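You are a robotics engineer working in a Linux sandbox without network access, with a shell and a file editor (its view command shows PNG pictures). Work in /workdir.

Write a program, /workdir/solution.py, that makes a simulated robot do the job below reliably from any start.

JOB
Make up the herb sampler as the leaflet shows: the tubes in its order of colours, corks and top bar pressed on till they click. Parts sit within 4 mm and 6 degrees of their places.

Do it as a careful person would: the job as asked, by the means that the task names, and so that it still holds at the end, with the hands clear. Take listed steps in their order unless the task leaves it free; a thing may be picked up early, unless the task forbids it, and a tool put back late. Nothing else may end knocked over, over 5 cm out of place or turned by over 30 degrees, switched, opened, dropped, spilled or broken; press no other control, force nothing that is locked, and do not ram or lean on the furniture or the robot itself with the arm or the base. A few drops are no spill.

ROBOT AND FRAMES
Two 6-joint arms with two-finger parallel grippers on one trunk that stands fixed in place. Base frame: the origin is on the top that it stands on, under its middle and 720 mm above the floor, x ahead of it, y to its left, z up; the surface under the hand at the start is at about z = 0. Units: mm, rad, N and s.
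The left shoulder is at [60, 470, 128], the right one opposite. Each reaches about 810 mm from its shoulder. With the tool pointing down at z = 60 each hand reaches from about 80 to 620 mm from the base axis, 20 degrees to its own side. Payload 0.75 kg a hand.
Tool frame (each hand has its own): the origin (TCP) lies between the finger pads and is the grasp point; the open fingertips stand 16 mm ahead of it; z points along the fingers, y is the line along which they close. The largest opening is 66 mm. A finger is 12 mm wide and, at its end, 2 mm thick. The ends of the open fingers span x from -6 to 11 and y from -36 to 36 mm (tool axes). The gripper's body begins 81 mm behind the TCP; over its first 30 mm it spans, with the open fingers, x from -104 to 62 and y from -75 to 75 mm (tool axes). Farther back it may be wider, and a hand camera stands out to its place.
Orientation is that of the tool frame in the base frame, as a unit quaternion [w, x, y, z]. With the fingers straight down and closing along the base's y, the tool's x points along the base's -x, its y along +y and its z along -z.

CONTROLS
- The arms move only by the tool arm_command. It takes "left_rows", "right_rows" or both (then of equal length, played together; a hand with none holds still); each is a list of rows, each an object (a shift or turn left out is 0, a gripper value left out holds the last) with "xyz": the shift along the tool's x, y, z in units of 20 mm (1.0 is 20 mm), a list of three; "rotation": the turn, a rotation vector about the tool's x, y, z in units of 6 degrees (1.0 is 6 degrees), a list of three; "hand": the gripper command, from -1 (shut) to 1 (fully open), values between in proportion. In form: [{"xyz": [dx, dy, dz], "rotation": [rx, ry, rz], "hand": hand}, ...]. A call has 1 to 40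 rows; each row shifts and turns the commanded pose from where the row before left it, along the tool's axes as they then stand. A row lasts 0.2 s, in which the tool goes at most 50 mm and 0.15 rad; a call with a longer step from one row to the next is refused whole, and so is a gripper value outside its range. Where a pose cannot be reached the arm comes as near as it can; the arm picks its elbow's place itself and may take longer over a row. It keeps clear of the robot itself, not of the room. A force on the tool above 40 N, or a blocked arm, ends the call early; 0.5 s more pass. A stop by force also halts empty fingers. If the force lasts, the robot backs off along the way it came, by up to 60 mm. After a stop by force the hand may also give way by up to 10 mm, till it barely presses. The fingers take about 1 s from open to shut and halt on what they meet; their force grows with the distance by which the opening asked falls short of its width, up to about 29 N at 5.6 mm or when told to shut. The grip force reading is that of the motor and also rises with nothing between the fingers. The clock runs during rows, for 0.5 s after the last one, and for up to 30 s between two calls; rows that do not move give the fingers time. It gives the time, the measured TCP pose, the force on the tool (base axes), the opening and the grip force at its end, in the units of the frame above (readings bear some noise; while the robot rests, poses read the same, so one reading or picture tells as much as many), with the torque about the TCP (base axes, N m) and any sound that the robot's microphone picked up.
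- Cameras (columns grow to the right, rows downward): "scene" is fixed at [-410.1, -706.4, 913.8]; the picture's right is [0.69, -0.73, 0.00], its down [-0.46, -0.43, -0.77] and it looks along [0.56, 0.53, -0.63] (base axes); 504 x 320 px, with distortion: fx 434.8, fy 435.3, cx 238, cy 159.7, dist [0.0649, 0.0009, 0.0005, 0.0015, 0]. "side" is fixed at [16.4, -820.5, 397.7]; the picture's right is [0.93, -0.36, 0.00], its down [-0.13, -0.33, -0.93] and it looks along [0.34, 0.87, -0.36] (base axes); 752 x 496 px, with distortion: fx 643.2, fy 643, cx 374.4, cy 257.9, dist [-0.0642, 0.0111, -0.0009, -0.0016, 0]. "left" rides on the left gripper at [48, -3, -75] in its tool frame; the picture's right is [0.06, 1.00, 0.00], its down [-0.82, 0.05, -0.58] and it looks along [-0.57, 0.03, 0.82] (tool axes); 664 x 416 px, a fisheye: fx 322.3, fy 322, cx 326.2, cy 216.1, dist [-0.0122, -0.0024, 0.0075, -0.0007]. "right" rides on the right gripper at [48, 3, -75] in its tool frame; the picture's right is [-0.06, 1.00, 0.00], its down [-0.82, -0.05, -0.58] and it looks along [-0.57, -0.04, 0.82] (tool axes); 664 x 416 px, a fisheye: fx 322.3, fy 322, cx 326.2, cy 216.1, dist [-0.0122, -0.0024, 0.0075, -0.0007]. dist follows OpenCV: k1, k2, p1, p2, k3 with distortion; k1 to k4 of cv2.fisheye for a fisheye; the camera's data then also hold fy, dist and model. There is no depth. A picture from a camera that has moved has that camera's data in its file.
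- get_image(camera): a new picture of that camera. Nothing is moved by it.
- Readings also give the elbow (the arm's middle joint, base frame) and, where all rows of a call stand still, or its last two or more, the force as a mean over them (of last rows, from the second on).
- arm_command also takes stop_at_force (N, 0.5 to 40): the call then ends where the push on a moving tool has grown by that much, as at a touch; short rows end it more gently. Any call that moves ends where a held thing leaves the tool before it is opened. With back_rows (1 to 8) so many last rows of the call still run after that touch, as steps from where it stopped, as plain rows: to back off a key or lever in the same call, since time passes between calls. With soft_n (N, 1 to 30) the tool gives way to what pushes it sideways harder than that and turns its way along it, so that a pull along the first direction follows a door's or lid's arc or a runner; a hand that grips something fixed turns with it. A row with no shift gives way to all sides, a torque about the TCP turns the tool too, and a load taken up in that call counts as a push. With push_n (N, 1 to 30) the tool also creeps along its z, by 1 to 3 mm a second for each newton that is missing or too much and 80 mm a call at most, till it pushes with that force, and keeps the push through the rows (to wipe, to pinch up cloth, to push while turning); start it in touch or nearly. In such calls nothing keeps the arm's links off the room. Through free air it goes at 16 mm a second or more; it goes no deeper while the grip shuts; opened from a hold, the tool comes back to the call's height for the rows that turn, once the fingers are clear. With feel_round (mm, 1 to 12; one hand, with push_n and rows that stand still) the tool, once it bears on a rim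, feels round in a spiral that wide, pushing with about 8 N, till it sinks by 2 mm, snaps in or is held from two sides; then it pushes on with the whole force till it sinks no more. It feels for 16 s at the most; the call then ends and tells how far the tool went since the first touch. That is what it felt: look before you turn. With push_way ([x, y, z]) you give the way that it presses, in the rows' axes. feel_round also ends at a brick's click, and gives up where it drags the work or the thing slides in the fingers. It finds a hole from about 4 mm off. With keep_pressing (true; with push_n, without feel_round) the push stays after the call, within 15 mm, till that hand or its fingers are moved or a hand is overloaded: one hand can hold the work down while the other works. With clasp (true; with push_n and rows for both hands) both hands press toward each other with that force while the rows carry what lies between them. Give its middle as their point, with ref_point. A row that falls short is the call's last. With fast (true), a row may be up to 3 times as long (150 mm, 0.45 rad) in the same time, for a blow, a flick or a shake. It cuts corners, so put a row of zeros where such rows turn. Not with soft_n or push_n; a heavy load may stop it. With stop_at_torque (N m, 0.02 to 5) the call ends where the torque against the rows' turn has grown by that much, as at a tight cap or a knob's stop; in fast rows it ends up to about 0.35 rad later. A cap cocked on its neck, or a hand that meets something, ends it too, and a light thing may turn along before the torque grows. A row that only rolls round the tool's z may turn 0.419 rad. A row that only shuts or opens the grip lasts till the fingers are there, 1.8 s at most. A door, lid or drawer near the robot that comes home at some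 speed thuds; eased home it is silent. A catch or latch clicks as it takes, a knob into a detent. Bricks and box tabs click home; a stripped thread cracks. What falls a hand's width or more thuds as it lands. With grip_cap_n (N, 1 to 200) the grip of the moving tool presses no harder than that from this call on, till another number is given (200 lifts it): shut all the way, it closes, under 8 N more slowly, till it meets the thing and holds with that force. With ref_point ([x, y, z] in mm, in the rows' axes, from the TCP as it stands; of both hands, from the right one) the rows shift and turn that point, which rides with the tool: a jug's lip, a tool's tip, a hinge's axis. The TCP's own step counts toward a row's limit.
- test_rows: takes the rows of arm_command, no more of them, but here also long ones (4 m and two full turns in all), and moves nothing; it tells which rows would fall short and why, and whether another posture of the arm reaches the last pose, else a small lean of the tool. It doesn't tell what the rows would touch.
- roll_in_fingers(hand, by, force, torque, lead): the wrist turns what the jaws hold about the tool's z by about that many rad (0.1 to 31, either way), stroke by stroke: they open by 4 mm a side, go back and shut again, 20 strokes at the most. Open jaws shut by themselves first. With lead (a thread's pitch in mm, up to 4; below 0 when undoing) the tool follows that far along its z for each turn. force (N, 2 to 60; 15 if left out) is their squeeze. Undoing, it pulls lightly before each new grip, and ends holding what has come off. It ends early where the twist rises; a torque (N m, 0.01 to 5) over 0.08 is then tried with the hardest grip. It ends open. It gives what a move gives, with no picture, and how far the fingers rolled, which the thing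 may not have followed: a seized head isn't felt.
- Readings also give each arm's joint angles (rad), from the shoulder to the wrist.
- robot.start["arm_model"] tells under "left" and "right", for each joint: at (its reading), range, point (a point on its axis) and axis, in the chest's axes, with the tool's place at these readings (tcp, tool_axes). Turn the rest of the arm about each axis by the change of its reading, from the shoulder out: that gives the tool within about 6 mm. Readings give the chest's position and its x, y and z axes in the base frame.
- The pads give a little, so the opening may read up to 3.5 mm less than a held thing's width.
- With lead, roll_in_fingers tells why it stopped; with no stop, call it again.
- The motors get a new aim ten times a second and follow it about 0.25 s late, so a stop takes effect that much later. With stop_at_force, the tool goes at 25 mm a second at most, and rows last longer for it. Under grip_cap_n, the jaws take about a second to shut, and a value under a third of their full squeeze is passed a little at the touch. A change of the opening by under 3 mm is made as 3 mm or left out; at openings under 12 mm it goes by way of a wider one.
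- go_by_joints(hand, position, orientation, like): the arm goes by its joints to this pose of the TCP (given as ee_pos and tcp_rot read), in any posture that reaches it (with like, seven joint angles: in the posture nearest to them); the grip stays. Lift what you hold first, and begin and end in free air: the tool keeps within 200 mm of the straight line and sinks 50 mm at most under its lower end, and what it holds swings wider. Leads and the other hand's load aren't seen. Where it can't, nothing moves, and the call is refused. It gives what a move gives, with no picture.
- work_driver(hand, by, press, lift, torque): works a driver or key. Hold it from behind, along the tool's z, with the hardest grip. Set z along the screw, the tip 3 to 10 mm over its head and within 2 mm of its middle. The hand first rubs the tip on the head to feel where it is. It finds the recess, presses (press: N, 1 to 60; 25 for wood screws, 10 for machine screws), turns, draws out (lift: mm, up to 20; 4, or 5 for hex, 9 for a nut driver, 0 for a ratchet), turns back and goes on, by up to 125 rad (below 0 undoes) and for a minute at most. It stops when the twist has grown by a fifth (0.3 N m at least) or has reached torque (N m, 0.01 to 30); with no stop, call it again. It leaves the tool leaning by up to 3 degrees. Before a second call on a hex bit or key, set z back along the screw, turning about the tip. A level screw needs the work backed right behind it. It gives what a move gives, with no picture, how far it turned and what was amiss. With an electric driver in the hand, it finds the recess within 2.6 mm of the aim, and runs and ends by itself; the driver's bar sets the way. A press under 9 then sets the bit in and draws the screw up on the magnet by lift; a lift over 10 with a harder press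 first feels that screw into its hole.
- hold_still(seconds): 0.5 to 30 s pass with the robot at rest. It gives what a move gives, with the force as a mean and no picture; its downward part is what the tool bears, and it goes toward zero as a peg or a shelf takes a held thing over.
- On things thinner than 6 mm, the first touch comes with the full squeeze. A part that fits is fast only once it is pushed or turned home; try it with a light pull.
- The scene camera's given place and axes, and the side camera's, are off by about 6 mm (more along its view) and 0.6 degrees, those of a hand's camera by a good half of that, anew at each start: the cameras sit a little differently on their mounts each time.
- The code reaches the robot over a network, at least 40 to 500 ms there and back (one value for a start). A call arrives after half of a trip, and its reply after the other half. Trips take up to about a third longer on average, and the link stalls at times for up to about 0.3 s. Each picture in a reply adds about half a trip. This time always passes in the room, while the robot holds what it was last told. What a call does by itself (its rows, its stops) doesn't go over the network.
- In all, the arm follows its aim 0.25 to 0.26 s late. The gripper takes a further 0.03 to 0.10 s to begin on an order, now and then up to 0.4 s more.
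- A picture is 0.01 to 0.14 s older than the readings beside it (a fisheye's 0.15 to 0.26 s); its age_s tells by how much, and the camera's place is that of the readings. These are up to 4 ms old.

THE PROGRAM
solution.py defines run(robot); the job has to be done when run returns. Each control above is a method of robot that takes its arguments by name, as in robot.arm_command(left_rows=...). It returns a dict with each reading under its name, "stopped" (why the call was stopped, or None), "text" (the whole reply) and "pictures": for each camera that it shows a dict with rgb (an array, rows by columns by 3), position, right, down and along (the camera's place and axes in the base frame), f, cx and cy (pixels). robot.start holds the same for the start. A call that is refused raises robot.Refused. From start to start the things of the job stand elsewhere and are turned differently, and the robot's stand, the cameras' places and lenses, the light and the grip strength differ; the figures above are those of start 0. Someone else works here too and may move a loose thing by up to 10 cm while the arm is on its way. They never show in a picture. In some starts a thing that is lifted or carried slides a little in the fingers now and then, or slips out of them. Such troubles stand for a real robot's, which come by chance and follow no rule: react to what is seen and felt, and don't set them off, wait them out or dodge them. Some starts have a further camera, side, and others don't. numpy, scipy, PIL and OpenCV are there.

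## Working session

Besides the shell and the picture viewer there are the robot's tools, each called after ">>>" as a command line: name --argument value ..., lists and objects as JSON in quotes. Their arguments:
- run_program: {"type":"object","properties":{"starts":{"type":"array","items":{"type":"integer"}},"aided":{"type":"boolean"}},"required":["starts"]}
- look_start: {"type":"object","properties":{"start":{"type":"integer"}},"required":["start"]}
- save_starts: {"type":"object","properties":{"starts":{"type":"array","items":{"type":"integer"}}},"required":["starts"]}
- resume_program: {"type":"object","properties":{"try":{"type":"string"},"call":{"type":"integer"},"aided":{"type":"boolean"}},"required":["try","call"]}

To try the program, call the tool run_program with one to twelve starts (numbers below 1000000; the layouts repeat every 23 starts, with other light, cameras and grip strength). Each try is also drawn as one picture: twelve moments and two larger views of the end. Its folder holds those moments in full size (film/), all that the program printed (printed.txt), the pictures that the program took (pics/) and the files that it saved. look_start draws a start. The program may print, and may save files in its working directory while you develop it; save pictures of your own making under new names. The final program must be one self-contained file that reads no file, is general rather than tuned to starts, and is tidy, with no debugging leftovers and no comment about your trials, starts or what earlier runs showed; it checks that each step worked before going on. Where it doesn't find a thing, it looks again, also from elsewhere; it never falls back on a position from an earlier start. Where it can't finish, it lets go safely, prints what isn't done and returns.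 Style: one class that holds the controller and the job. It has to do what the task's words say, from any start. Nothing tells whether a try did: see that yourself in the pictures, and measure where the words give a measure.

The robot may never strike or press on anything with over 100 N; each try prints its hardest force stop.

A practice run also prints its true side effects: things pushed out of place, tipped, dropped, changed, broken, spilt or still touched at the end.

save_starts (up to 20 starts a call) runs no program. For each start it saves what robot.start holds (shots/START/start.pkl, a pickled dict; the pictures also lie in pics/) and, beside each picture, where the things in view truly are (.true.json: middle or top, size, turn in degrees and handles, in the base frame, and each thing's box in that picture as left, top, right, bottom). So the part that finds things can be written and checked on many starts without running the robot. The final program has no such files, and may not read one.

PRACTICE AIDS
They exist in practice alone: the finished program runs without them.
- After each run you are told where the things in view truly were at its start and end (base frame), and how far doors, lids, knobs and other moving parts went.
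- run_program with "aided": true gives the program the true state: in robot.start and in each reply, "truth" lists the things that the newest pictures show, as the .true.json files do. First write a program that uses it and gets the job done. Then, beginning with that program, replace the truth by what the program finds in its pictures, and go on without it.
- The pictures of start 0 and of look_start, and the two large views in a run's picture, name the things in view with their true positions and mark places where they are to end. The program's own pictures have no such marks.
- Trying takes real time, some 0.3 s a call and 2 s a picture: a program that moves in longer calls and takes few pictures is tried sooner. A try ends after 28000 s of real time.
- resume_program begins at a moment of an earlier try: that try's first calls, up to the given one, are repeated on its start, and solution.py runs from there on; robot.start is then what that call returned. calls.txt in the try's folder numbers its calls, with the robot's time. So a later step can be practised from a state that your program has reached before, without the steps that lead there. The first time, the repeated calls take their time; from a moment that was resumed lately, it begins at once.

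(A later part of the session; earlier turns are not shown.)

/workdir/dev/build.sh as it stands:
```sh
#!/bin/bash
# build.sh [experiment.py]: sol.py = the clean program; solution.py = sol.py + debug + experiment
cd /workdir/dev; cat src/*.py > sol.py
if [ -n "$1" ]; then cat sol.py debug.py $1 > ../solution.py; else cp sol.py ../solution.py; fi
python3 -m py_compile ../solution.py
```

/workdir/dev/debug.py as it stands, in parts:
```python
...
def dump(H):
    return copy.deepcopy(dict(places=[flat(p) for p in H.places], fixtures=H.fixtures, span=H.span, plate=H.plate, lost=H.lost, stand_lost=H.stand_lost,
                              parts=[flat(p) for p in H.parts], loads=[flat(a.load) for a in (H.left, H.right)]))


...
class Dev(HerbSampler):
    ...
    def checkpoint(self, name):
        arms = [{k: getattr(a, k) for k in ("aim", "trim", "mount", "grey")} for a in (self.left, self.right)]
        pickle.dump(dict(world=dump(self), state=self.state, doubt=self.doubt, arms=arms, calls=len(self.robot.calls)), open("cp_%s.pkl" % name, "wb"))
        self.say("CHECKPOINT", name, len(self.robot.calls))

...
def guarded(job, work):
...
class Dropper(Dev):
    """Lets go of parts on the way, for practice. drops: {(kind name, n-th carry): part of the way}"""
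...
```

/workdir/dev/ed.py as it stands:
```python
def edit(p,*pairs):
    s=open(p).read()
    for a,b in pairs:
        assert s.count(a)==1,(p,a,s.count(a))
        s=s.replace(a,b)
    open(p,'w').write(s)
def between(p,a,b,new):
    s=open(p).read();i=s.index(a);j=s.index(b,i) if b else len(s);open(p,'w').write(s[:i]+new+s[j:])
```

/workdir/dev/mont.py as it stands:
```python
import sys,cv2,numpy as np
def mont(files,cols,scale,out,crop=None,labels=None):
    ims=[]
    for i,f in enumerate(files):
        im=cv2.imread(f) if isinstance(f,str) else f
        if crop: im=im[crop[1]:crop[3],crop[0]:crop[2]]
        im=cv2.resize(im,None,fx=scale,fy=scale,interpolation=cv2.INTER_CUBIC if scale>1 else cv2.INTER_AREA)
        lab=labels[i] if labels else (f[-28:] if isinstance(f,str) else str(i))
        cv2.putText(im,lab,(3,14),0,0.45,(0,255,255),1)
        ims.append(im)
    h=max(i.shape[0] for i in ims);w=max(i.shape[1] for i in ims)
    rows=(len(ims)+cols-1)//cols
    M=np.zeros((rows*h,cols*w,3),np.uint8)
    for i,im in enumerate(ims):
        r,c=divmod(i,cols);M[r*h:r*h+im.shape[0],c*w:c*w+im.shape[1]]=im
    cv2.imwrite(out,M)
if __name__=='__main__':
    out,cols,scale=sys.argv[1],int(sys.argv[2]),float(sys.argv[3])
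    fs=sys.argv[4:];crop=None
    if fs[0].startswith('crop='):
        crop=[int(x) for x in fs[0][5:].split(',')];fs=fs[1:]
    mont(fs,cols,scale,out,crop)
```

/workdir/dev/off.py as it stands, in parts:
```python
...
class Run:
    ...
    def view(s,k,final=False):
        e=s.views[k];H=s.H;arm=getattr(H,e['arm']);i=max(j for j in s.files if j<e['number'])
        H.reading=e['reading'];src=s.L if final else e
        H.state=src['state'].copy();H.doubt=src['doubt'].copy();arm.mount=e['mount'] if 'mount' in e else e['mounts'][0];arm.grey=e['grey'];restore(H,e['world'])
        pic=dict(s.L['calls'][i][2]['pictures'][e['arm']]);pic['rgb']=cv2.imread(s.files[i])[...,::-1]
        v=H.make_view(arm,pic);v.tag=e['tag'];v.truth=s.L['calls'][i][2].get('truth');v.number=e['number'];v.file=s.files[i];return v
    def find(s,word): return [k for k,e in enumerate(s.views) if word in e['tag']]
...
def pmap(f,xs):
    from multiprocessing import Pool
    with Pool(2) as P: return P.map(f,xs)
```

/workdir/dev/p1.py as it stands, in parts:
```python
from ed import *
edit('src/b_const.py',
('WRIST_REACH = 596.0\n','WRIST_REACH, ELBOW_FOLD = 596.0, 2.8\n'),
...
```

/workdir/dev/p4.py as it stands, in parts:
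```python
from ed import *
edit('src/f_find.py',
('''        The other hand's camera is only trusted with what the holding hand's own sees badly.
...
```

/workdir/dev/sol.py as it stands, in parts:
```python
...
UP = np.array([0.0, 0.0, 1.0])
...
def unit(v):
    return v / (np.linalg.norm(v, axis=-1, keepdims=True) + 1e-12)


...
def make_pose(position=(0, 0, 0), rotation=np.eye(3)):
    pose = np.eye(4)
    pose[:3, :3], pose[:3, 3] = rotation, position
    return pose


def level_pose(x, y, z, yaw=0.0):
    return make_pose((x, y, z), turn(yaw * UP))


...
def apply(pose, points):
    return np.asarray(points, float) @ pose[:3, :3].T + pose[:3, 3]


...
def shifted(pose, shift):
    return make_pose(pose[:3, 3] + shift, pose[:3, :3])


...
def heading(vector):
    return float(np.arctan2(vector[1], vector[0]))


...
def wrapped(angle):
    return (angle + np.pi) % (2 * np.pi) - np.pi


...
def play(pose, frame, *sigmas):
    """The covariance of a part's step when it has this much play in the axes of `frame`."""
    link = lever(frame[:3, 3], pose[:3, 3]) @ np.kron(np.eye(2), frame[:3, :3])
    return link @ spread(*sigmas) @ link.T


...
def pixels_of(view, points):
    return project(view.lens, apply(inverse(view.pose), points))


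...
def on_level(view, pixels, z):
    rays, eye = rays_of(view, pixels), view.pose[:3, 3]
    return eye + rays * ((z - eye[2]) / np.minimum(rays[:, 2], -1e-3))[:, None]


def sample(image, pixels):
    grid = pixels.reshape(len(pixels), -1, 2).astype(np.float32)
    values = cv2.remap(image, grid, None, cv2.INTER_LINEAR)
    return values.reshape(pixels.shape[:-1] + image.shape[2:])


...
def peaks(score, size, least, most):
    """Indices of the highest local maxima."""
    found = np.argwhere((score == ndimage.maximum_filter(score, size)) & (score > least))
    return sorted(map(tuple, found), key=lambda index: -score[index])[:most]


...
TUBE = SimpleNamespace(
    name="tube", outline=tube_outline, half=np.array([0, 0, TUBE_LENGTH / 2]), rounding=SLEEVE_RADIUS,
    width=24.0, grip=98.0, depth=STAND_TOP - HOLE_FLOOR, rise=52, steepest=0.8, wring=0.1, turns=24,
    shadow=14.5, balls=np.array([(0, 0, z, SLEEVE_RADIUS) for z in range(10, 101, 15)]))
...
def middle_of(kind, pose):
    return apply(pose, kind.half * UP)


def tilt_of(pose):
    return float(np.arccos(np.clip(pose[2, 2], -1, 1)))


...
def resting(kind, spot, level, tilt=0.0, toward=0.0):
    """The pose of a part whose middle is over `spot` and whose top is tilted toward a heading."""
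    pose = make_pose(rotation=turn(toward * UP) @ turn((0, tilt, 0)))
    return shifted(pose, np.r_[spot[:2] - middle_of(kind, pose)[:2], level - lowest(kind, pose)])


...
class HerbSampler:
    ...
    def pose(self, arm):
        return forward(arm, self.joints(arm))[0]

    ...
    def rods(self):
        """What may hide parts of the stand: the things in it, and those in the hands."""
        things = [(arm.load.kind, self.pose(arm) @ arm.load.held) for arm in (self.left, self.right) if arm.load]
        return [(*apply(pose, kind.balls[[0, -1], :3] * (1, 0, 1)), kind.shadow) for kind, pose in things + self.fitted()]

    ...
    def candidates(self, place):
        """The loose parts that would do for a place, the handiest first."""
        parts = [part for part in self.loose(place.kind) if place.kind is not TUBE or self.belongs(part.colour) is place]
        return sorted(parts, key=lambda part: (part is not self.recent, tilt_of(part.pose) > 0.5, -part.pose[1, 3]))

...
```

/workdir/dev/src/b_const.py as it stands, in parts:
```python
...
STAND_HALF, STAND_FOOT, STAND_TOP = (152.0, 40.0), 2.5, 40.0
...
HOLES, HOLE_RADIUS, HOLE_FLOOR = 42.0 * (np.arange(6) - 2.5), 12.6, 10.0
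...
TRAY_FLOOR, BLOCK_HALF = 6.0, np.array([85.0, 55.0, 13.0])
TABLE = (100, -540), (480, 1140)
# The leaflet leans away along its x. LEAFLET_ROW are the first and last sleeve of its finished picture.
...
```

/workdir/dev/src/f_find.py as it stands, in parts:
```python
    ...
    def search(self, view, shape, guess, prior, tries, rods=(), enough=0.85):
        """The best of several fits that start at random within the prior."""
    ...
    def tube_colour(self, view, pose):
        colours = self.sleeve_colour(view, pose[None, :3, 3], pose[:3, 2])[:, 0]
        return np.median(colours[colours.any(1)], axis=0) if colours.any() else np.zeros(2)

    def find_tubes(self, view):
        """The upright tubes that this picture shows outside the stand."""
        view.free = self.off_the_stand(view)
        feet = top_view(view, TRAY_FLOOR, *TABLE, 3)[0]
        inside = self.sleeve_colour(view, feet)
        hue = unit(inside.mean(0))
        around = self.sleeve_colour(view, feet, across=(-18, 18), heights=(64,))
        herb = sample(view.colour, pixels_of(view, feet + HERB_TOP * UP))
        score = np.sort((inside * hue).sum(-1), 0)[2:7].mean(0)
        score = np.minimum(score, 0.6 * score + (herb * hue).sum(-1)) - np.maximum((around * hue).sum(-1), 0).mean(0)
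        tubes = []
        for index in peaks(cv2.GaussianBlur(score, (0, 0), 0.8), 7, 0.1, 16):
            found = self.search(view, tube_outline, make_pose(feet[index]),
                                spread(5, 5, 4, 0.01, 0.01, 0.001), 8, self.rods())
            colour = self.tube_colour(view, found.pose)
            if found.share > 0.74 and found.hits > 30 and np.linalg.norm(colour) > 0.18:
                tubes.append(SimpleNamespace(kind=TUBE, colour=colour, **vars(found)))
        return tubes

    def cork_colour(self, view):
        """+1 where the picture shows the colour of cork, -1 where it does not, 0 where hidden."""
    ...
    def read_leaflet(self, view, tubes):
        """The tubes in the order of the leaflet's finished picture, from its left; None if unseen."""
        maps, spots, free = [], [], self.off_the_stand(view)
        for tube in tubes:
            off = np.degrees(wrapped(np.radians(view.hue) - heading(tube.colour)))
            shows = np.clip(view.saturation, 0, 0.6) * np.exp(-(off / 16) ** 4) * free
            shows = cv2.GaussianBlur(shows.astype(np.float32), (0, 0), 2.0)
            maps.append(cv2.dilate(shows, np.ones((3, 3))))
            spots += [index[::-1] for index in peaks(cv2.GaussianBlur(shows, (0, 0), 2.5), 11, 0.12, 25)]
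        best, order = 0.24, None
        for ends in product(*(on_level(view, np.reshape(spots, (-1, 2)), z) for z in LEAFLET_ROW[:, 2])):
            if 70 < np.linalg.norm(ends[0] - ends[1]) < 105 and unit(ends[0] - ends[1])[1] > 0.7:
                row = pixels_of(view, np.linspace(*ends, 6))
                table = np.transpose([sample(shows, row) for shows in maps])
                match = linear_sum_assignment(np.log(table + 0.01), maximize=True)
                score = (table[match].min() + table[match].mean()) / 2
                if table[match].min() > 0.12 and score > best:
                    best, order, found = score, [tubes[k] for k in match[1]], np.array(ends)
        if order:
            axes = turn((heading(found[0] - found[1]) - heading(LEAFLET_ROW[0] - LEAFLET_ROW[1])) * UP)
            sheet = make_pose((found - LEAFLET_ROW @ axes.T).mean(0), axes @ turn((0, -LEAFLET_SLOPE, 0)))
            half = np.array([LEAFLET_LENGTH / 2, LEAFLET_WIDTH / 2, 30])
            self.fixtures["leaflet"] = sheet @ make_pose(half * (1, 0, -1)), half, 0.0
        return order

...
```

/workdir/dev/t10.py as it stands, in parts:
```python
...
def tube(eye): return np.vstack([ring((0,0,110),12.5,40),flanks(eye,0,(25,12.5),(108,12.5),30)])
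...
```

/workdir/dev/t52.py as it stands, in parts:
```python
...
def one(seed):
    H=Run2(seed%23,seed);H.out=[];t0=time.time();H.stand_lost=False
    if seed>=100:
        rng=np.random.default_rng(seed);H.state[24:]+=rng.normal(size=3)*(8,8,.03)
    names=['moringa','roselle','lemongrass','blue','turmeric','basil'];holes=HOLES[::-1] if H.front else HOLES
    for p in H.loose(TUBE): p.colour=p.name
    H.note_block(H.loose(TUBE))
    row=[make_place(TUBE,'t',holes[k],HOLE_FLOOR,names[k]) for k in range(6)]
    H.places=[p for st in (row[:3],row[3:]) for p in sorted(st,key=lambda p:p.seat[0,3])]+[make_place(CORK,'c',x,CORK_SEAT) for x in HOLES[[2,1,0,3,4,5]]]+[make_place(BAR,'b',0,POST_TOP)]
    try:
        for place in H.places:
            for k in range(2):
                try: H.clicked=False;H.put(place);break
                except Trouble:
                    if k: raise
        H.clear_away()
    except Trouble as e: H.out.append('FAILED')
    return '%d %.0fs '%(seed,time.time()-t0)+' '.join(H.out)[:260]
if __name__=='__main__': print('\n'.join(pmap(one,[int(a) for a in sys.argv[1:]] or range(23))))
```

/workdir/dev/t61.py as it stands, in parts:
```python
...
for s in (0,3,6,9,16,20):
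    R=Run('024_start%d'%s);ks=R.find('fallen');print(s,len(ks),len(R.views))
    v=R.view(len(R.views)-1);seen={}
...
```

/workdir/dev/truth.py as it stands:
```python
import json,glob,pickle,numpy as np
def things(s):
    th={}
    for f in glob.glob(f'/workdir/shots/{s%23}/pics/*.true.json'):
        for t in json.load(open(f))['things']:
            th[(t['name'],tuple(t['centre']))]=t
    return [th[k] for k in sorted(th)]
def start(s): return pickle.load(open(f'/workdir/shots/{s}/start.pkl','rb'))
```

```bash
cd /workdir/dev; cat ed.py; python3 - <<'E'
from ed import *
edit('src/f_find.py',
('''        return tubes

    def cork_colour''','''        return tubes + self.find_strays(view)

    def showing(self, view, colour):
        """How strongly each pixel shows a tube's colour."""
        off = np.degrees(wrapped(np.radians(view.hue) - heading(colour)))
        return (np.clip(view.saturation, 0, 0.6) * np.exp(-(off / 16) ** 4)).astype(np.float32)

    def find_strays(self, view):
        """The missing tubes that this picture shows, however they have come to rest."""
        rests = np.array([resting(TUBE, UP, *rest) @ level_pose(0, 0, z) for rest in TUBE_RESTS for z in (25, 45, 65)])
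        strays, view.free = [], view.clear
        for place in self.places:
            if place.kind is not TUBE or place.filled or self.candidates(place):
                continue
            shows = cv2.GaussianBlur(self.showing(view, place.colour) * view.clear, (0, 0), 1.5)
            for index in peaks(cv2.GaussianBlur(shows, (0, 0), 6), 41, 0.12, 5):
                pass
        return strays

    def cork_colour'''))
E
cat > t62.py <<'E'
from off import *
import time
LEVELS=(0,26,40)
TUBE_RESTS=[(z,0,0) for z in (0,6,10,26,40)]+list(product(LEVELS,[np.pi/2],np.radians(np.arange(0,360,12))))
def strays(self,view,colour):
    view.free=view.clear;eye=view.pose[:3,3]
    shows = cv2.GaussianBlur(self.showing(view, colour) * view.clear, (0, 0), 1.5)
    rests=[resting(TUBE,UP,*rest) for rest in TUBE_RESTS]
    out=[]
    for index in peaks(cv2.GaussianBlur(shows, (0, 0), 6), 41, 0.12, 5):
        poses=[]
        for rest,z in product(rests,(20,40,60,80)):
            point=apply(rest,z*UP)
            poses.append(shifted(rest,on_level(view,index[::-1],point[2])[0]-point))
        poses=np.array(poses);feet,axes=poses[:,:3,3],poses[:,:3,2]
        side=unit(np.cross(axes,eye-feet))
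        def mean(spots): return np.mean([sample(shows,pixels_of(view,feet+z*axes+y*side)) for z,y in spots],axis=0).ravel()
        score=mean(product((8,25,50,65,80,92),(-8,0,8)))-0.5*mean(product((25,50,80),(-18,18)))-0.5*mean(((-14,0),(112,0)))
        fits=[self.search(view,tube_outline,pose,play(pose,make_pose(middle_of(TUBE,pose)),7,7,3,0.02,0.02,0.1),8,self.rods()) for pose in poses[np.argsort(-score)[:8]]]
        best=max(fits,key=merit);best.score=score.max();best.colour=self.tube_colour(view,best.pose);best.px=index[::-1]
        out.append(best)
    return out
NAMES=['moringa','roselle','lemongrass','blue pea','turmeric','basil']
def job(s):
    R=Run('024_start%d'%s);H=R.H;lines=[]
    for k in R.find('fallen'):
        v=R.view(k,True)
        for t in v.truth:
            if t['name'].endswith(' tube') and (t['tilt']>5 or t['centre'][2]!=61):
                place=[p for p in H.places if p.name=='tube %d'%(NAMES.index(t['name'][:-5])+1)][0]
                t0=time.time();fs=strays(H,v,place.colour);t0=time.time()-t0
                c=np.array(t['centre']);d=np.linalg.norm(c-v.pose[:3,3])
                lines.append('%d v%d %s z%d t%d d%d %.1fs: '%(s,v.number,t['name'][:4],c[2],t['tilt'],d,t0)+' | '.join('%s t%d %d %.2f s%.2f'%((middle_of(TUBE,f.pose)-c).round().astype(int).tolist(),np.degrees(tilt_of(f.pose)),f.hits,f.share,f.score) for f in fs if f.share>0.6 and f.hits>25))
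    return lines
if __name__=='__main__':
  for l in pmap(job,[0,3,6,20]): print('\n'.join(l))
E
./build.sh none.py; time python3 t62.py
```

```text
def edit(p,*pairs):
    s=open(p).read()
    for a,b in pairs:
        assert s.count(a)==1,(p,a,s.count(a))
        s=s.replace(a,b)
    open(p,'w').write(s)
def between(p,a,b,new):
    s=open(p).read();i=s.index(a);j=s.index(b,i) if b else len(s);open(p,'w').write(s[:i]+new+s[j:])
0 v171 mori z13 t90 d347 0.0s: 
0 v171 rose z38 t90 d301 0.4s: [1, -5, 2] t89 61 0.85 s0.36
0 v171 basi z55 t0 d355 0.4s: [1, -72, -40] t90 49 0.74 s0.22
0 v174 mori z13 t90 d325 0.0s: 
0 v174 rose z38 t90 d307 0.8s: [2, -5, 1] t88 63 0.88 s0.33 | [1, -5, 2] t88 65 0.90 s0.35
0 v174 basi z55 t0 d353 0.4s: [5, -25, -42] t89 48 0.67 s0.19
0 v177 mori z13 t90 d308 0.0s: 
0 v177 rose z38 t90 d288 0.4s: [2, -5, 2] t89 66 0.92 s0.34
0 v177 basi z55 t0 d276 0.0s: 
0 v180 mori z13 t90 d410 0.4s: [-1, -4, -2] t89 70 0.97 s0.20
0 v180 rose z38 t90 d314 0.4s: [2, -4, 2] t89 68 0.94 s0.38
0 v180 basi z55 t0 d451 0.0s: 
0 v183 mori z13 t90 d356 0.0s: 
0 v183 rose z38 t90 d260 0.3s: [2, -5, 2] t89 69 0.96 s0.36
0 v183 basi z55 t0 d367 0.4s: [-9, -26, -45] t89 34 0.74 s0.17
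0 v186 mori z13 t90 d284 0.0s: 
0 v186 rose z38 t90 d327 0.7s: [2, -6, 1] t89 65 0.90 s0.37 | [2, -6, 0] t89 64 0.89 s0.36
0 v186 basi z55 t0 d267 0.0s: 
0 v189 mori z13 t90 d288 0.0s: 
0 v189 rose z38 t90 d306 1.1s: [297, -359, -25] t89 50 0.69 s0.11 | [682, -474, 0] t89 41 0.82 s0.17
0 v189 basi z55 t0 d256 0.4s: [-2, -4, -1] t0 65 0.90 s0.19
0 v192 mori z13 t90 d327 0.4s: [-11, -36, 83] t1 48 0.67 s0.27
0 v192 rose z38 t90 d407 0.8s: [-35, 9, -26] t89 42 0.70 s0.18 | [255, -318, -26] t89 51 0.71 s0.11
0 v192 basi z55 t0 d277 0.4s: [4, -4, 9] t3 62 0.86 s0.19
0 v195 mori z13 t90 d294 0.4s: [456, -152, 0] t90 48 0.67 s0.06
0 v195 rose z38 t90 d364 1.2s: [311, -323, -25] t89 46 0.64 s0.13 | [731, -327, 19] t89 49 0.68 s0.17 | [125, -844, -27] t89 47 0.65 s0.12
0 v195 basi z55 t0 d215 0.4s: [327, -166, -42] t89 47 0.65 s0.06
0 v198 mori z13 t90 d307 0.4s: [-28, 20, 80] t2 47 0.65 s0.29
0 v198 rose z38 t90 d348 0.4s: [-27, 12, -26] t90 38 0.72 s0.13
0 v198 basi z55 t0 d315 0.4s: [-4, -3, 3] t1 49 0.79 s0.15
0 v201 mori z13 t90 d299 0.4s: [-9, -17, 82] t0 29 0.83 s0.07
0 v201 rose z38 t90 d378 0.4s: [2, -903, -25] t90 58 0.81 s0.14
0 v201 basi z55 t0 d268 0.4s: [-3, -3, 7] t0 63 0.88 s0.12
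0 v204 mori z13 t90 d334 0.0s: 
0 v204 rose z38 t90 d275 0.4s: [-25, -896, -21] t89 52 0.72 s0.12
0 v204 basi z55 t0 d294 0.4s: 
0 v208 mori z13 t90 d467 0.0s: 
0 v208 rose z38 t90 d581 0.4s: [299, -247, -25] t90 55 0.76 s0.11
0 v208 basi z55 t0 d369 0.0s: 
0 v211 mori z13 t90 d411 0.4s: [13, -36, 38] t89 51 0.71 s0.20
0 v211 rose z38 t90 d528 1.5s: [293, -282, -25] t88 47 0.65 s0.11 | [-11, -826, 2] t89 47 0.82 s0.13 | [-41, 5, -27] t90 46 0.70 s0.10 | [-93, -833, 1] t89 36 0.88 s0.10
0 v211 basi z55 t0 d329 0.3s: [-2, -6, 3] t0 67 0.93 s0.21
0 v214 mori z13 t90 d351 0.0s: 
0 v214 rose z38 t90 d444 0.8s: [257, -283, -26] t91 48 0.67 s0.13 | [920, -115, -21] t90 57 0.79 s0.15
0 v214 basi z55 t0 d255 0.4s: [328, -148, -43] t89 49 0.68 s0.05
3 v130 rose z13 t90 d361 0.0s: 
3 v130 blue z55 t0 d269 0.0s: 
3 v133 rose z13 t90 d337 0.4s: [20, 38, 27] t89 26 0.79 s0.06
3 v133 blue z55 t0 d245 0.4s: [20, -2, -46] t90 36 0.75 s0.16
3 v136 rose z13 t90 d318 0.0s: 
3 v136 blue z55 t0 d263 0.0s: 
3 v139 rose z13 t90 d431 0.3s: [-1, 1, -3] t90 72 1.00 s0.37
3 v139 blue z55 t0 d307 0.3s: [-1, 5, 4] t0 63 0.88 s0.38
3 v142 rose z13 t90 d378 0.4s: 
3 v142 blue z55 t0 d268 0.0s: 
3 v145 rose z13 t90 d283 0.3s: [404, -175, -1] t89 31 0.89 s0.09
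3 v145 blue z55 t0 d247 0.7s: [-2, -1, -1] t0 65 0.90 s0.26 | [-2, -3, 7] t0 63 0.88 s0.28
3 v148 rose z13 t90 d291 1.2s: [50, 13, 67] t2 26 0.72 s0.11 | [423, -186, 1] t90 52 0.72 s0.10 | [270, -619, 1] t89 62 0.86 s0.15
3 v148 blue z55 t0 d255 0.0s: 
3 v151 rose z13 t90 d311 1.1s: [38, 3, 1] t89 52 0.87 s0.25 | [382, -142, -1] t90 50 0.69 s0.11 | [851, -183, 1] t90 45 0.92 s0.14
3 v151 blue z55 t0 d323 0.3s: [-2, -2, 3] t0 69 0.96 s0.33
3 v154 rose z13 t90 d288 1.2s: [426, -149, -1] t90 45 0.62 s0.11 | [288, -596, -1] t89 44 0.73 s0.13 | [887, -138, 21] t90 57 0.79 s0.19
3 v154 blue z55 t0 d312 0.4s: [371, -322, -44] t89 47 0.65 s0.08
3 v157 rose z13 t90 d305 0.3s: [-1, -2, -2] t90 67 0.93 s0.41
3 v157 blue z55 t0 d258 0.7s: [-4, -2, 8] t0 63 0.88 s0.22 | [-2, -1, 4] t0 64 0.89 s0.24
3 v160 rose z13 t90 d286 1.1s: [-2, -1, 1] t89 39 1.00 s0.36 | [163, -610, 23] t90 57 0.79 s0.16 | [284, -609, 0] t90 53 0.74 s0.14
3 v160 blue z55 t0 d289 0.8s: 
3 v163 rose z13 t90 d348 1.8s: [23, 4, 1] t90 30 0.81 s0.18 | [21, 4, -1] t90 30 0.81 s0.21 | [378, -204, 0] t90 52 0.72 s0.07 | [250, -604, -2] t89 57 0.79 s0.14 | [173, -593, 27] t90 53 0.74 s0.15
3 v163 blue z55 t0 d290 0.0s: 
3 v167 rose z13 t90 d445 0.4s: [420, -74, 0] t89 51 0.71 s0.09
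3 v167 blue z55 t0 d520 0.4s: [368, -249, -41] t90 53 0.74 s0.06
3 v170 rose z13 t90 d392 1.9s: [-2, -1, -2] t89 39 0.93 s0.38 | [48, -653, 1] t90 36 0.75 s0.11 | [80, -656, 1] t90 46 0.64 s0.10 | [165, -587, 27] t89 56 0.84 s0.14 | [379, -121, -1] t89 52 0.72 s0.10
3 v170 blue z55 t0 d453 0.4s: [4, -19, -43] t89 38 0.63 s0.16
3 v173 rose z13 t90 d335 0.8s: [948, 37, -3] t90 58 0.81 s0.16
3 v173 blue z55 t0 d388 0.4s: [371, -290, -44] t89 44 0.61 s0.07
6 v160 lemo z95 t0 d336 1.4s: [-7, 7, 0] t0 60 0.97 s0.46 | [20, 179, -35] t0 68 0.94 s0.15 | [95, 48, -58] t89 46 0.64 s0.18
6 v160 blue z55 t0 d276 0.4s: [-9, 7, 5] t0 56 0.78 s0.25
6 v160 basi z13 t90 d326 0.4s: [-18, 23, 42] t0 27 0.71 s0.15
6 v163 lemo z95 t0 d348 1.6s: [-5, 4, -2] t0 60 0.92 s0.44 | [59, 150, -83] t90 47 0.65 s0.13
6 v163 blue z55 t0 d267 0.3s: [-10, 7, 4] t0 66 0.92 s0.31
6 v163 basi z13 t90 d313 0.4s: [8, 1, -1] t90 43 0.72 s0.22
6 v166 lemo z95 t0 d235 1.5s: [20, 178, -31] t0 43 0.93 s0.23 | [67, 92, -41] t2 46 0.64 s0.15 | [102, -260, -84] t89 30 0.65 s0.11 | [706, -163, -77] t88 56 0.78 s0.22
6 v166 blue z55 t0 d245 0.0s: 
6 v166 basi z13 t90 d286 0.0s: 
6 v169 lemo z95 t0 d444 0.0s: 
6 v169 blue z55 t0 d328 0.4s: [-8, 6, -1] t0 61 0.90 s0.37
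6 v169 basi z13 t90 d381 0.4s: [-8, 5, -1] t90 51 0.71 s0.17
6 v172 lemo z95 t0 d346 1.1s: [-15, -68, -84] t90 49 0.68 s0.42 | [20, 178, -36] t0 67 0.93 s0.12 | [72, -16, -85] t90 47 0.65 s0.22
6 v172 blue z55 t0 d268 0.3s: [-9, 6, -1] t0 28 0.93 s0.11
6 v172 basi z13 t90 d323 0.4s: [5, 0, -2] t89 53 0.74 s0.05
6 v175 lemo z95 t0 d246 1.5s: [-1, 0, -12] t1 49 0.98 s0.35 | [48, 197, -82] t89 49 0.68 s0.10 | [125, 90, -81] t90 30 0.64 s0.20
6 v175 blue z55 t0 d249 0.6s: [-9, 6, 0] t0 68 0.94 s0.29 | [-9, 6, 0] t0 65 0.90 s0.28
6 v175 basi z13 t90 d282 0.3s: [-8, 5, 0] t90 44 1.00 s0.23
6 v178 lemo z95 t0 d223 1.7s: [-7, 6, -1] t0 56 0.93 s0.35 | [316, -59, -83] t89 49 0.68 s0.13 | [80, -188, -55] t88 45 0.62 s0.12 | [16, 174, -15] t0 31 0.97 s0.05
6 v178 blue z55 t0 d242 0.4s: [337, -235, -42] t89 48 0.67 s0.07
6 v178 basi z13 t90 d278 0.4s: [28, -7, 48] t0 42 0.79 s0.11
6 v181 lemo z95 t0 d246 1.9s: [-7, 7, -41] t1 57 0.79 s0.34 | [4, -313, -82] t89 50 0.69 s0.15
6 v181 blue z55 t0 d318 0.4s: [-9, 4, 4] t0 59 0.82 s0.34
6 v181 basi z13 t90 d337 0.3s: [-8, 6, 0] t90 67 0.93 s0.26
6 v184 lemo z95 t0 d163 1.8s: [82, 156, -45] t91 31 0.63 s0.26 | [319, -7, -83] t91 44 0.61 s0.14 | [84, -342, -57] t89 34 0.71 s0.12
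6 v184 blue z55 t0 d282 0.4s: [297, -189, -42] t90 44 0.61 s0.08
6 v184 basi z13 t90 d295 0.4s: [338, -215, -1] t89 46 0.64 s0.05
6 v187 lemo z95 t0 d308 1.8s: [0, -1, -9] t1 63 0.88 s0.46 | [70, 178, -83] t90 35 0.80 s0.07 | [325, -51, -78] t90 57 0.79 s0.14 | [-16, 32, -82] t90 41 0.66 s0.10
6 v187 blue z55 t0 d277 0.7s: [-10, 7, 4] t0 69 0.96 s0.25 | [-256, -259, -17] t89 38 0.64 s0.09
6 v187 basi z13 t90 d311 0.4s: [-29, 21, 54] t1 44 0.61 s0.33
6 v190 lemo z95 t0 d249 1.9s: [-8, 7, -31] t1 42 0.66 s0.40 | [140, 112, -56] t90 45 0.62 s0.19 | [21, -370, -79] t90 53 0.74 s0.18
6 v190 blue z55 t0 d289 1.5s: [-288, -272, -41] t89 46 0.64 s0.09 | [-292, -272, -40] t90 50 0.69 s0.09
6 v190 basi z13 t90 d311 0.0s: 
6 v193 lemo z95 t0 d246 1.8s: [-7, 6, 0] t0 64 0.89 s0.47 | [266, -49, -83] t89 31 0.63 s0.08 | [1, -327, -86] t90 39 0.75 s0.15
6 v193 blue z55 t0 d259 0.4s: [293, -210, -43] t90 33 0.69 s0.06
6 v193 basi z13 t90 d300 0.0s: 
6 v197 lemo z95 t0 d333 1.9s: [-3, -236, -1] t2 53 0.74 s0.15
6 v197 blue z55 t0 d495 0.0s: 
6 v197 basi z13 t90 d489 0.0s: 
6 v200 lemo z95 t0 d299 1.9s: [-7, 4, 2] t0 61 0.92 s0.41 | [-77, -147, -34] t1 50 0.69 s0.13 | [-4, -216, -41] t0 46 0.64 s0.14
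6 v200 blue z55 t0 d434 0.4s: [-8, 4, 0] t0 48 0.84 s0.37
6 v200 basi z13 t90 d436 0.3s: [-7, 5, -2] t89 68 0.94 s0.25
6 v203 lemo z95 t0 d212 1.9s: [104, 266, -84] t90 54 0.75 s0.23 | [72, -215, -40] t1 32 0.62 s0.12 | [315, 37, -81] t90 41 0.66 s0.15
6 v203 blue z55 t0 d361 0.4s: [336, -154, -42] t89 45 0.62 s0.08
6 v203 basi z13 t90 d363 0.5s: [343, -174, 4] t90 53 0.74 s0.05
20 v83 mori z55 t0 d336 0.4s: 
20 v83 turm z13 t90 d354 2.0s: [39, 16, 25] t89 47 0.78 s0.24 | [104, 36, 84] t1 38 0.66 s0.28
20 v83 basi z81 t0 d252 0.4s: [10, 7, -21] t0 55 0.76 s0.15
20 v86 mori z55 t0 d337 0.4s: 
20 v86 turm z13 t90 d342 2.0s: [23, 0, -2] t90 60 0.83 s0.19
20 v86 basi z81 t0 d243 0.4s: [36, -5, -41] t89 50 0.69 s0.12
20 v89 mori z55 t0 d257 0.0s: 
20 v89 turm z13 t90 d298 1.9s: 
20 v89 basi z81 t0 d271 0.4s: [0, 7, -11] t2 52 0.73 s0.24
20 v92 mori z55 t0 d425 0.0s: 
20 v92 turm z13 t90 d425 1.8s: [2, 1, 0] t90 58 0.85 s0.25 | [321, -251, -3] t90 66 0.92 s0.15
20 v92 basi z81 t0 d248 0.4s: [7, -9, -17] t0 61 0.86 s0.18
20 v95 mori z55 t0 d339 0.4s: [-14, -78, -40] t89 47 0.65 s0.16
20 v95 turm z13 t90 d357 1.8s: [2, 5, 0] t90 51 0.96 s0.28 | [126, -4, 38] t89 32 0.70 s0.26
20 v95 basi z81 t0 d217 0.0s: 
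20 v98 mori z55 t0 d262 0.4s: [9, -24, -41] t90 31 0.63 s0.05
20 v98 turm z13 t90 d288 1.9s: [124, 12, 41] t0 49 0.71 s0.21
20 v98 basi z81 t0 d291 0.4s: [45, 66, -67] t90 33 0.75 s0.19
20 v101 mori z55 t0 d248 0.0s: 
20 v101 turm z13 t90 d285 1.9s: [23, 2, -1] t90 54 0.75 s0.34
20 v101 basi z81 t0 d284 0.0s: 
20 v104 mori z55 t0 d287 0.3s: [1, 0, 0] t0 67 0.93 s0.17
20 v104 turm z13 t90 d326 1.9s: [1, 0, -1] t89 67 0.93 s0.37 | [125, -10, 29] t90 45 0.62 s0.24
20 v104 basi z81 t0 d387 0.4s: [16, 30, -26] t0 54 0.77 s0.26
20 v107 mori z55 t0 d223 0.4s: [366, -138, -44] t89 50 0.69 s0.05
20 v107 turm z13 t90 d277 1.9s: 
20 v107 basi z81 t0 d367 0.0s: 
20 v110 mori z55 t0 d312 0.4s: 
20 v110 turm z13 t90 d325 1.9s: [15, 15, 65] t0 45 0.62 s0.19 | [1, 0, -3] t90 69 0.96 s0.24 | [132, -12, 22] t90 47 0.65 s0.21
20 v110 basi z81 t0 d299 0.4s: [58, 42, -40] t90 48 0.67 s0.18
20 v113 mori z55 t0 d277 0.3s: [1, 0, 0] t0 70 0.97 s0.15
20 v113 turm z13 t90 d306 1.9s: [1, 0, -1] t89 66 0.96 s0.33
20 v113 basi z81 t0 d351 0.0s: 
20 v116 mori z55 t0 d267 0.4s: 
20 v116 turm z13 t90 d312 1.9s: [128, -248, 44] t90 36 0.65 s0.23
20 v116 basi z81 t0 d274 0.0s: 
20 v120 mori z55 t0 d395 0.0s: 
20 v120 turm z13 t90 d445 1.9s: [114, -290, 40] t1 50 0.69 s0.26
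20 v120 basi z81 t0 d592 0.0s: 
20 v123 mori z55 t0 d353 0.4s: [5, 11, -42] t90 49 0.68 s0.21
20 v123 turm z13 t90 d397 1.9s: [1, 0, 0] t89 69 0.96 s0.35
20 v123 basi z81 t0 d521 0.0s: 
20 v126 mori z55 t0 d268 0.4s: [367, -103, -44] t90 45 0.62 s0.06
20 v126 turm z13 t90 d323 1.8s: [119, -7, 25] t89 39 0.61 s0.31
20 v126 basi z81 t0 d448 0.4s: [301, -453, -68] t90 45 0.62 s0.06
real	0m54.438s
user	1m45.305s
sys	0m0.151s
```

```bash
cd /workdir/dev; cat > t62.py <<'E'
from off import *
import time
LEVELS=(0,26,40)
TUBE_RESTS=[(z,0,0) for z in (0,6,10,26,40)]+list(product(LEVELS,[np.pi/2],np.radians(np.arange(0,360,12))))
def agreement(view,shows,poses):
    feet,axes=poses[:,:3,3],poses[:,:3,2]
    side=unit(np.cross(axes,view.pose[:3,3]-feet))
    def mean(heights,across): return np.mean([sample(shows,pixels_of(view,feet+z*axes+y*side)) for z,y in product(heights,across)],axis=0).ravel()
    return mean((10,28,49,64,79,90),(-8,0,8))-0.5*mean((28,49,79),(-18,18))-0.5*mean((-16,114),(-5,5))
def strays(self,view,colour):
    view.free=view.clear;eye=view.pose[:3,3]
    shows = cv2.GaussianBlur(np.minimum(4*self.showing(view, colour),1) * view.clear, (0, 0), 1.0)
    rests=[resting(TUBE,UP,*rest) for rest in TUBE_RESTS]
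    poses=[]
    for index in peaks(cv2.GaussianBlur(shows, (0, 0), 7), 31, 0.4, 12):
        for rest,z in product(rests,(20,35,50,65,80)):
            point=apply(rest,z*UP)
            poses.append(shifted(rest,on_level(view,index[::-1],point[2])[0]-point))
    if not poses: return []
    poses=np.array(poses)
    score=agreement(view,shows,poses)*(np.linalg.norm(poses[:,:3,3]-eye,axis=1)<500)
    fits=[self.search(view,tube_outline,pose,play(pose,make_pose(middle_of(TUBE,pose)),7,7,3,0.02,0.02,0.1),8,self.rods()) for pose in poses[np.argsort(-score)[:16]]]
    for f,a in zip(fits,agreement(view,shows,np.array([f.pose for f in fits]))): f.score=a
    return [max(fits,key=lambda f:f.score+f.share*min(1,f.hits/60))]
NAMES=['moringa','roselle','lemongrass','blue pea','turmeric','basil']
def job(s):
    R=Run('024_start%d'%s);H=R.H;lines=[];allt={}
    vs=[R.view(k,True) for k in R.find('fallen')]
    for v in vs:
        for t in v.truth: allt[t['name']]=t
    for v in vs:
        for t in allt.values():
            if t['name'].endswith(' tube') and (t['tilt']>5 or t['centre'][2]!=61):
                place=[p for p in H.places if p.name=='tube %d'%(NAMES.index(t['name'][:-5])+1)][0]
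                fs=strays(H,v,place.colour)
                c=np.array(t['centre']);d=np.linalg.norm(c-v.pose[:3,3])
                lines+=[(s,v.number,t['name'][:4],int(c[2]),t['tilt'],int(d),(middle_of(TUBE,f.pose)-c).round().astype(int).tolist(),int(np.degrees(tilt_of(f.pose))),f.hits,round(f.share,2),round(float(f.score),2)) for f in fs]
    return lines
if __name__=='__main__':
  L=sum(pmap(job,[0,3,6,20,9,16]),[]);pickle.dump(L,open('/tmp/strays.pkl','wb'))
E
cat > t63.py <<'E'
import pickle,numpy as np,sys
L=pickle.load(open('/tmp/strays.pkl','rb'));a,b,c=map(float,sys.argv[1:4])
G={}
for l in L:
    g=G.setdefault((l[0],l[2],l[3],l[4]),[0,0])
    if l[10]>a and l[9]>b and l[8]>c:
        ok=np.linalg.norm(l[6])<17 and abs(l[7]-l[4])<10;g[not ok]+=1
        if not ok: print('  false',l)
print(G)
E
time python3 t62.py; python3 t63.py 0.55 0.8 40
```

```text
  false (3, 151, 'rose', 13, 90, 311, [38, 3, 2], 89, 53, 0.88, 0.62)
  false (20, 92, 'basi', 81, 0, 248, [7, -10, -19], 1, 61, 0.86, 0.59)
{(0, 'rose', 38, 90): [6, 0], (0, 'basi', 55, 0): [4, 0], (0, 'mori', 13, 90): [0, 0], (3, 'rose', 13, 90): [2, 1], (3, 'blue', 55, 0): [4, 0], (6, 'lemo', 95, 0): [7, 0], (6, 'blue', 55, 0): [6, 0], (6, 'basi', 13, 90): [4, 0], (20, 'mori', 55, 0): [0, 0], (20, 'turm', 13, 90): [1, 0], (20, 'basi', 81, 0): [2, 1], (9, 'rose', 65, 0): [3, 0], (16, 'rose', 65, 0): [2, 0]}
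real	0m51.680s
user	1m40.794s
sys	0m0.393s
```

```bash
cd /workdir/dev; python3 t63.py 0.4 0.8 40;  python3 - <<'E'
import pickle
for l in pickle.load(open('/tmp/strays.pkl','rb')):
    if l[2]=='mori' or l[2]=='turm' and l[9]>.8: print(l)
E
rm -f /tmp/a.png; python3 show.py 2 1 024_start0:180,192 024_start20:104,113
```

```text
  false (0, 198, 'mori', 13, 90, 307, [-19, -7, 0], 90, 62, 0.86, 0.5)
  false (0, 211, 'mori', 13, 90, 411, [-18, -7, 0], 89, 62, 0.86, 0.5)
  false (3, 151, 'rose', 13, 90, 311, [38, 3, 2], 89, 53, 0.88, 0.62)
  false (6, 163, 'basi', 13, 90, 313, [-20, 10, -1], 90, 47, 0.89, 0.42)
  false (20, 83, 'basi', 81, 0, 252, [11, 8, -26], 0, 58, 0.81, 0.45)
  false (20, 92, 'basi', 81, 0, 248, [7, -10, -19], 1, 61, 0.86, 0.59)
{(0, 'rose', 38, 90): [6, 0], (0, 'basi', 55, 0): [6, 0], (0, 'mori', 13, 90): [1, 2], (3, 'rose', 13, 90): [2, 1], (3, 'blue', 55, 0): [4, 0], (6, 'lemo', 95, 0): [7, 0], (6, 'blue', 55, 0): [6, 0], (6, 'basi', 13, 90): [4, 1], (20, 'mori', 55, 0): [2, 0], (20, 'turm', 13, 90): [1, 0], (20, 'basi', 81, 0): [3, 2], (9, 'rose', 65, 0): [4, 0], (16, 'rose', 65, 0): [3, 0]}
(0, 180, 'mori', 13, 90, 410, [-1, -4, -2], 89, 72, 1.0, 0.51)
(0, 192, 'mori', 13, 90, 327, [-13, -24, 53], 0, 56, 0.78, 0.65)
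(0, 198, 'mori', 13, 90, 307, [-19, -7, 0], 90, 62, 0.86, 0.5)
(0, 201, 'mori', 13, 90, 299, [-8, -16, 48], 0, 28, 0.78, 0.18)
(0, 211, 'mori', 13, 90, 411, [-18, -7, 0], 89, 62, 0.86, 0.5)
(20, 83, 'mori', 55, 0, 336, [0, -27, -43], 89, 45, 0.62, 0.19)
(20, 86, 'mori', 55, 0, 337, [2, -5, -14], 89, 46, 0.64, 0.37)
(20, 92, 'turm', 13, 90, 425, [1, 0, -1], 90, 64, 0.96, 0.64)
(20, 95, 'mori', 55, 0, 339, [-5, -29, 1], 89, 51, 0.71, 0.32)
(20, 104, 'mori', 55, 0, 287, [1, 0, -1], 0, 65, 0.9, 0.46)
(20, 110, 'mori', 55, 0, 312, [38, -6, -41], 90, 46, 0.64, 0.34)
(20, 113, 'mori', 55, 0, 277, [-1, 0, 4], 0, 70, 0.97, 0.39)
(20, 116, 'mori', 55, 0, 267, [3, 1, 5], 0, 69, 0.96, 0.43)
(20, 123, 'mori', 55, 0, 353, [0, -1, 2], 0, 65, 0.9, 0.4)
```

View /tmp/a.png

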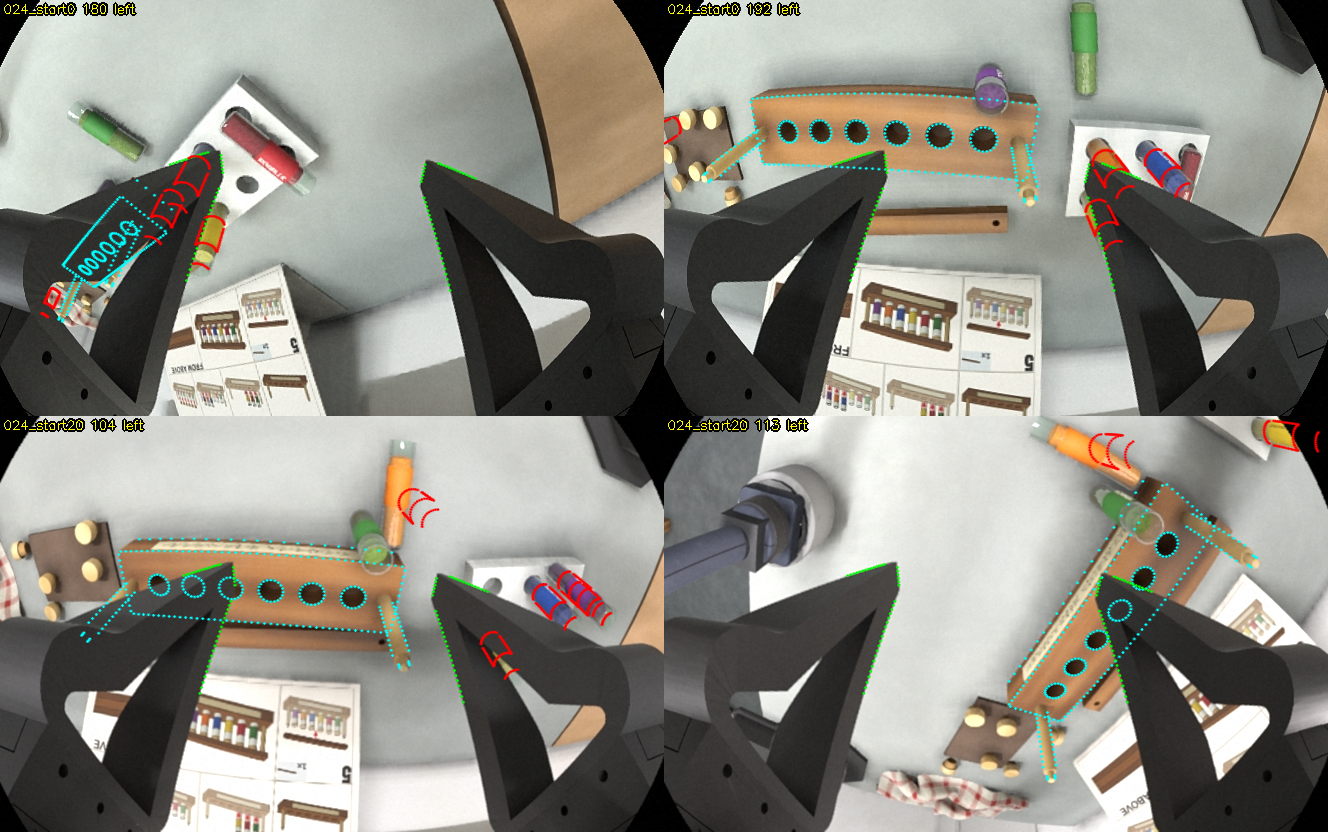

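```bash
cd /workdir/dev; python3 - <<'E'
from ed import *
between('src/f_find.py','    def showing(self','    def cork_colour','''    def showing(self, view, colour, width=16):
        """How strongly each pixel shows a colour, give or take so many degrees of hue."""
        off = np.degrees(wrapped(np.radians(view.hue) - heading(colour)))
        return (np.clip(view.saturation, 0, 0.6) * np.exp(-(off / width) ** 4)).astype(np.float32)

    def find_stray(self, view, colour):
        """The tube of this colour, if the picture shows it, however it has come to rest."""
        sleeve, herb = (cv2.GaussianBlur(np.minimum(4 * self.showing(view, colour, width), 1) * view.clear, (0, 0), 1)
                        for width in (16, 50))

        def agreement(poses):
            feet, axes = np.transpose([pose[:3, [3, 2]] for pose in poses], (2, 0, 1))
            side, score = unit(np.cross(axes, view.pose[:3, 3] - feet)), 0
            for weight, shows, heights, across in ((0.6, sleeve, (49, 64, 79), (-8, 0, 8)),
                                                   (0.4, herb, (10, 22, 34, 90), (-6, 6)),
                                                   (-0.5, sleeve, (28, 49, 79), (-18, 18)),
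                                                   (-0.3, herb, (-16, 114), (-5, 5))):
                spots = np.array([feet + z * axes + y * side for z, y in product(heights, across)])
                score += weight * sample(shows, pixels_of(view, spots)).mean(0)
            return score * (np.linalg.norm(feet - view.pose[:3, 3], axis=1) < 500)

        rests, poses, fits = [resting(TUBE, UP, *rest) for rest in TUBE_RESTS], [], []
        for index in peaks(cv2.GaussianBlur(sleeve, (0, 0), 7), 31, 0.4, 12):
            for rest, z in product(rests, (20, 35, 50, 65, 80)):
                point = apply(rest, z * UP)
                poses.append(shifted(rest, on_level(view, index[::-1], point[2])[0] - point))
        for index in np.argsort(-agreement(poses))[:16] if poses else ():
            prior = play(poses[index], make_pose(middle_of(TUBE, poses[index])), 7, 7, 3, 0.02, 0.02, 0.1)
            found = self.search(view, tube_outline, poses[index], prior, 8, self.rods())
            found.score = agreement([found.pose])[0]
            fits += [found] if found.score > 0.5 and found.share > 0.82 and found.hits > 40 else []
        best = sorted(fits, key=lambda found: -found.score - found.share)[:1]
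        return [SimpleNamespace(kind=TUBE, colour=colour, **vars(found)) for found in best]

''')
edit('src/f_find.py',
('''        return tubes + self.find_strays(view)
''','''        for place in self.places:
            if place.kind is TUBE and not place.filled and not self.candidates(place):
                tubes += self.find_stray(view, place.colour)
        return tubes
'''),
('''            off = np.degrees(wrapped(np.radians(view.hue) - heading(tube.colour)))
            shows = np.clip(view.saturation, 0, 0.6) * np.exp(-(off / 16) ** 4) * free
            shows = cv2.GaussianBlur(shows.astype(np.float32), (0, 0), 2.0)
''','''            shows = cv2.GaussianBlur(self.showing(view, tube.colour) * free, (0, 0), 2.0)
'''))
edit('src/b_const.py',('''TABLE = (100''','''# How a fallen tube may rest: on what level, with what tilt and toward where.
TUBE_RESTS = [(z, 0, 0) for z in (0, TRAY_FLOOR, HOLE_FLOOR, 2 * BLOCK_HALF[2], STAND_TOP)]
TUBE_RESTS += product((0, 2 * BLOCK_HALF[2], STAND_TOP), [np.pi / 2], np.radians(np.arange(0, 360, 12)))
TABLE = (100'''))
s=open('t62.py').read()
s=s[:s.index('LEVELS=')]+s[s.index('NAMES='):].replace('strays(H,v,place.colour)','H.find_stray(v,place.colour)')
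open('t62.py','w').write(s)
E
./build.sh none.py; time python3 t62.py; python3 t63.py 0.5 0.8 40
```

```text
  false (6, 172, 'lemo', 95, 0, 346, [-8, 3, -42], 1, 58, 0.89, 0.78)
  false (20, 92, 'basi', 81, 0, 248, [7, -10, -19], 1, 61, 0.86, 0.7)
{(0, 'rose', 38, 90): [6, 0], (0, 'basi', 55, 0): [6, 0], (0, 'mori', 13, 90): [4, 0], (3, 'rose', 13, 90): [2, 0], (3, 'blue', 55, 0): [4, 0], (6, 'lemo', 95, 0): [7, 1], (6, 'blue', 55, 0): [5, 0], (6, 'basi', 13, 90): [4, 0], (20, 'mori', 55, 0): [7, 0], (20, 'basi', 81, 0): [2, 1], (20, 'turm', 13, 90): [1, 0], (9, 'rose', 65, 0): [1, 0], (16, 'rose', 65, 0): [2, 0]}
real	0m53.383s
user	1m44.359s
sys	0m0.319s
```

```bash
cd /workdir/dev; cat > e25.py <<'E'


def run(robot):
    H = Dropper(robot)
    rng = np.random.default_rng(int(abs(robot.start["left_ee_pos"][0]) * 10))
    H.drops = {("tube", int(rng.integers(1, 7))): rng.uniform(0, 0.9), ("cork", int(rng.integers(1, 7))): rng.uniform(0, 0.9)}
    if rng.random() < 0.5: H.drops["top bar", 1] = rng.uniform(0, 0.4)
    guarded(H, H.run)
    H.checkpoint("end")
E
./build.sh e25.py; cat summ.py
```

```text
"""summ.py NNN : per run clicks, troubles, big changes"""
import sys,glob,re,numpy as np
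for d in sorted(glob.glob('/workdir/runs/%s_*'%sys.argv[1]),key=lambda d:int(d.split('start')[-1])):
    L=open(d+'/log.txt').read().split('\n')
    n=lambda w:sum(w in l for l in L)
    print(d.split('/')[-1],'snaps',n('heard: snap'),'thumb',n('> thumb'),'take',n('> take'),'set_down',n('> set_down'),'insert',n('> insert'),'wring',n(' wring '),'locF',sum('locate' in l and 'False' in l for l in L),'loadF',sum(' load v' in l and 'False' in l for l in L),'trackNone',sum(' track v' in l and 'None' in l for l in L), L[-2][:14])
    for l in L:
        big=False
        m=re.search(r' load v\d+ . \w+ \[(.*?)\]\[(.*?)\]',l)
        if m:
            a,b=[np.array(x.split(','),float) for x in m.groups()];big=abs(a).max()>3.5 or abs(b).max()>6
        if 'TROUBLE' in l or 'STOPPED' in l or 'REFUSED' in l or ('SOUND' in l and 'snap' not in l) or big and len(sys.argv)>2 or ('measure' in l and 'None' in l and len(sys.argv)>2): print('    ',l[:150])
```

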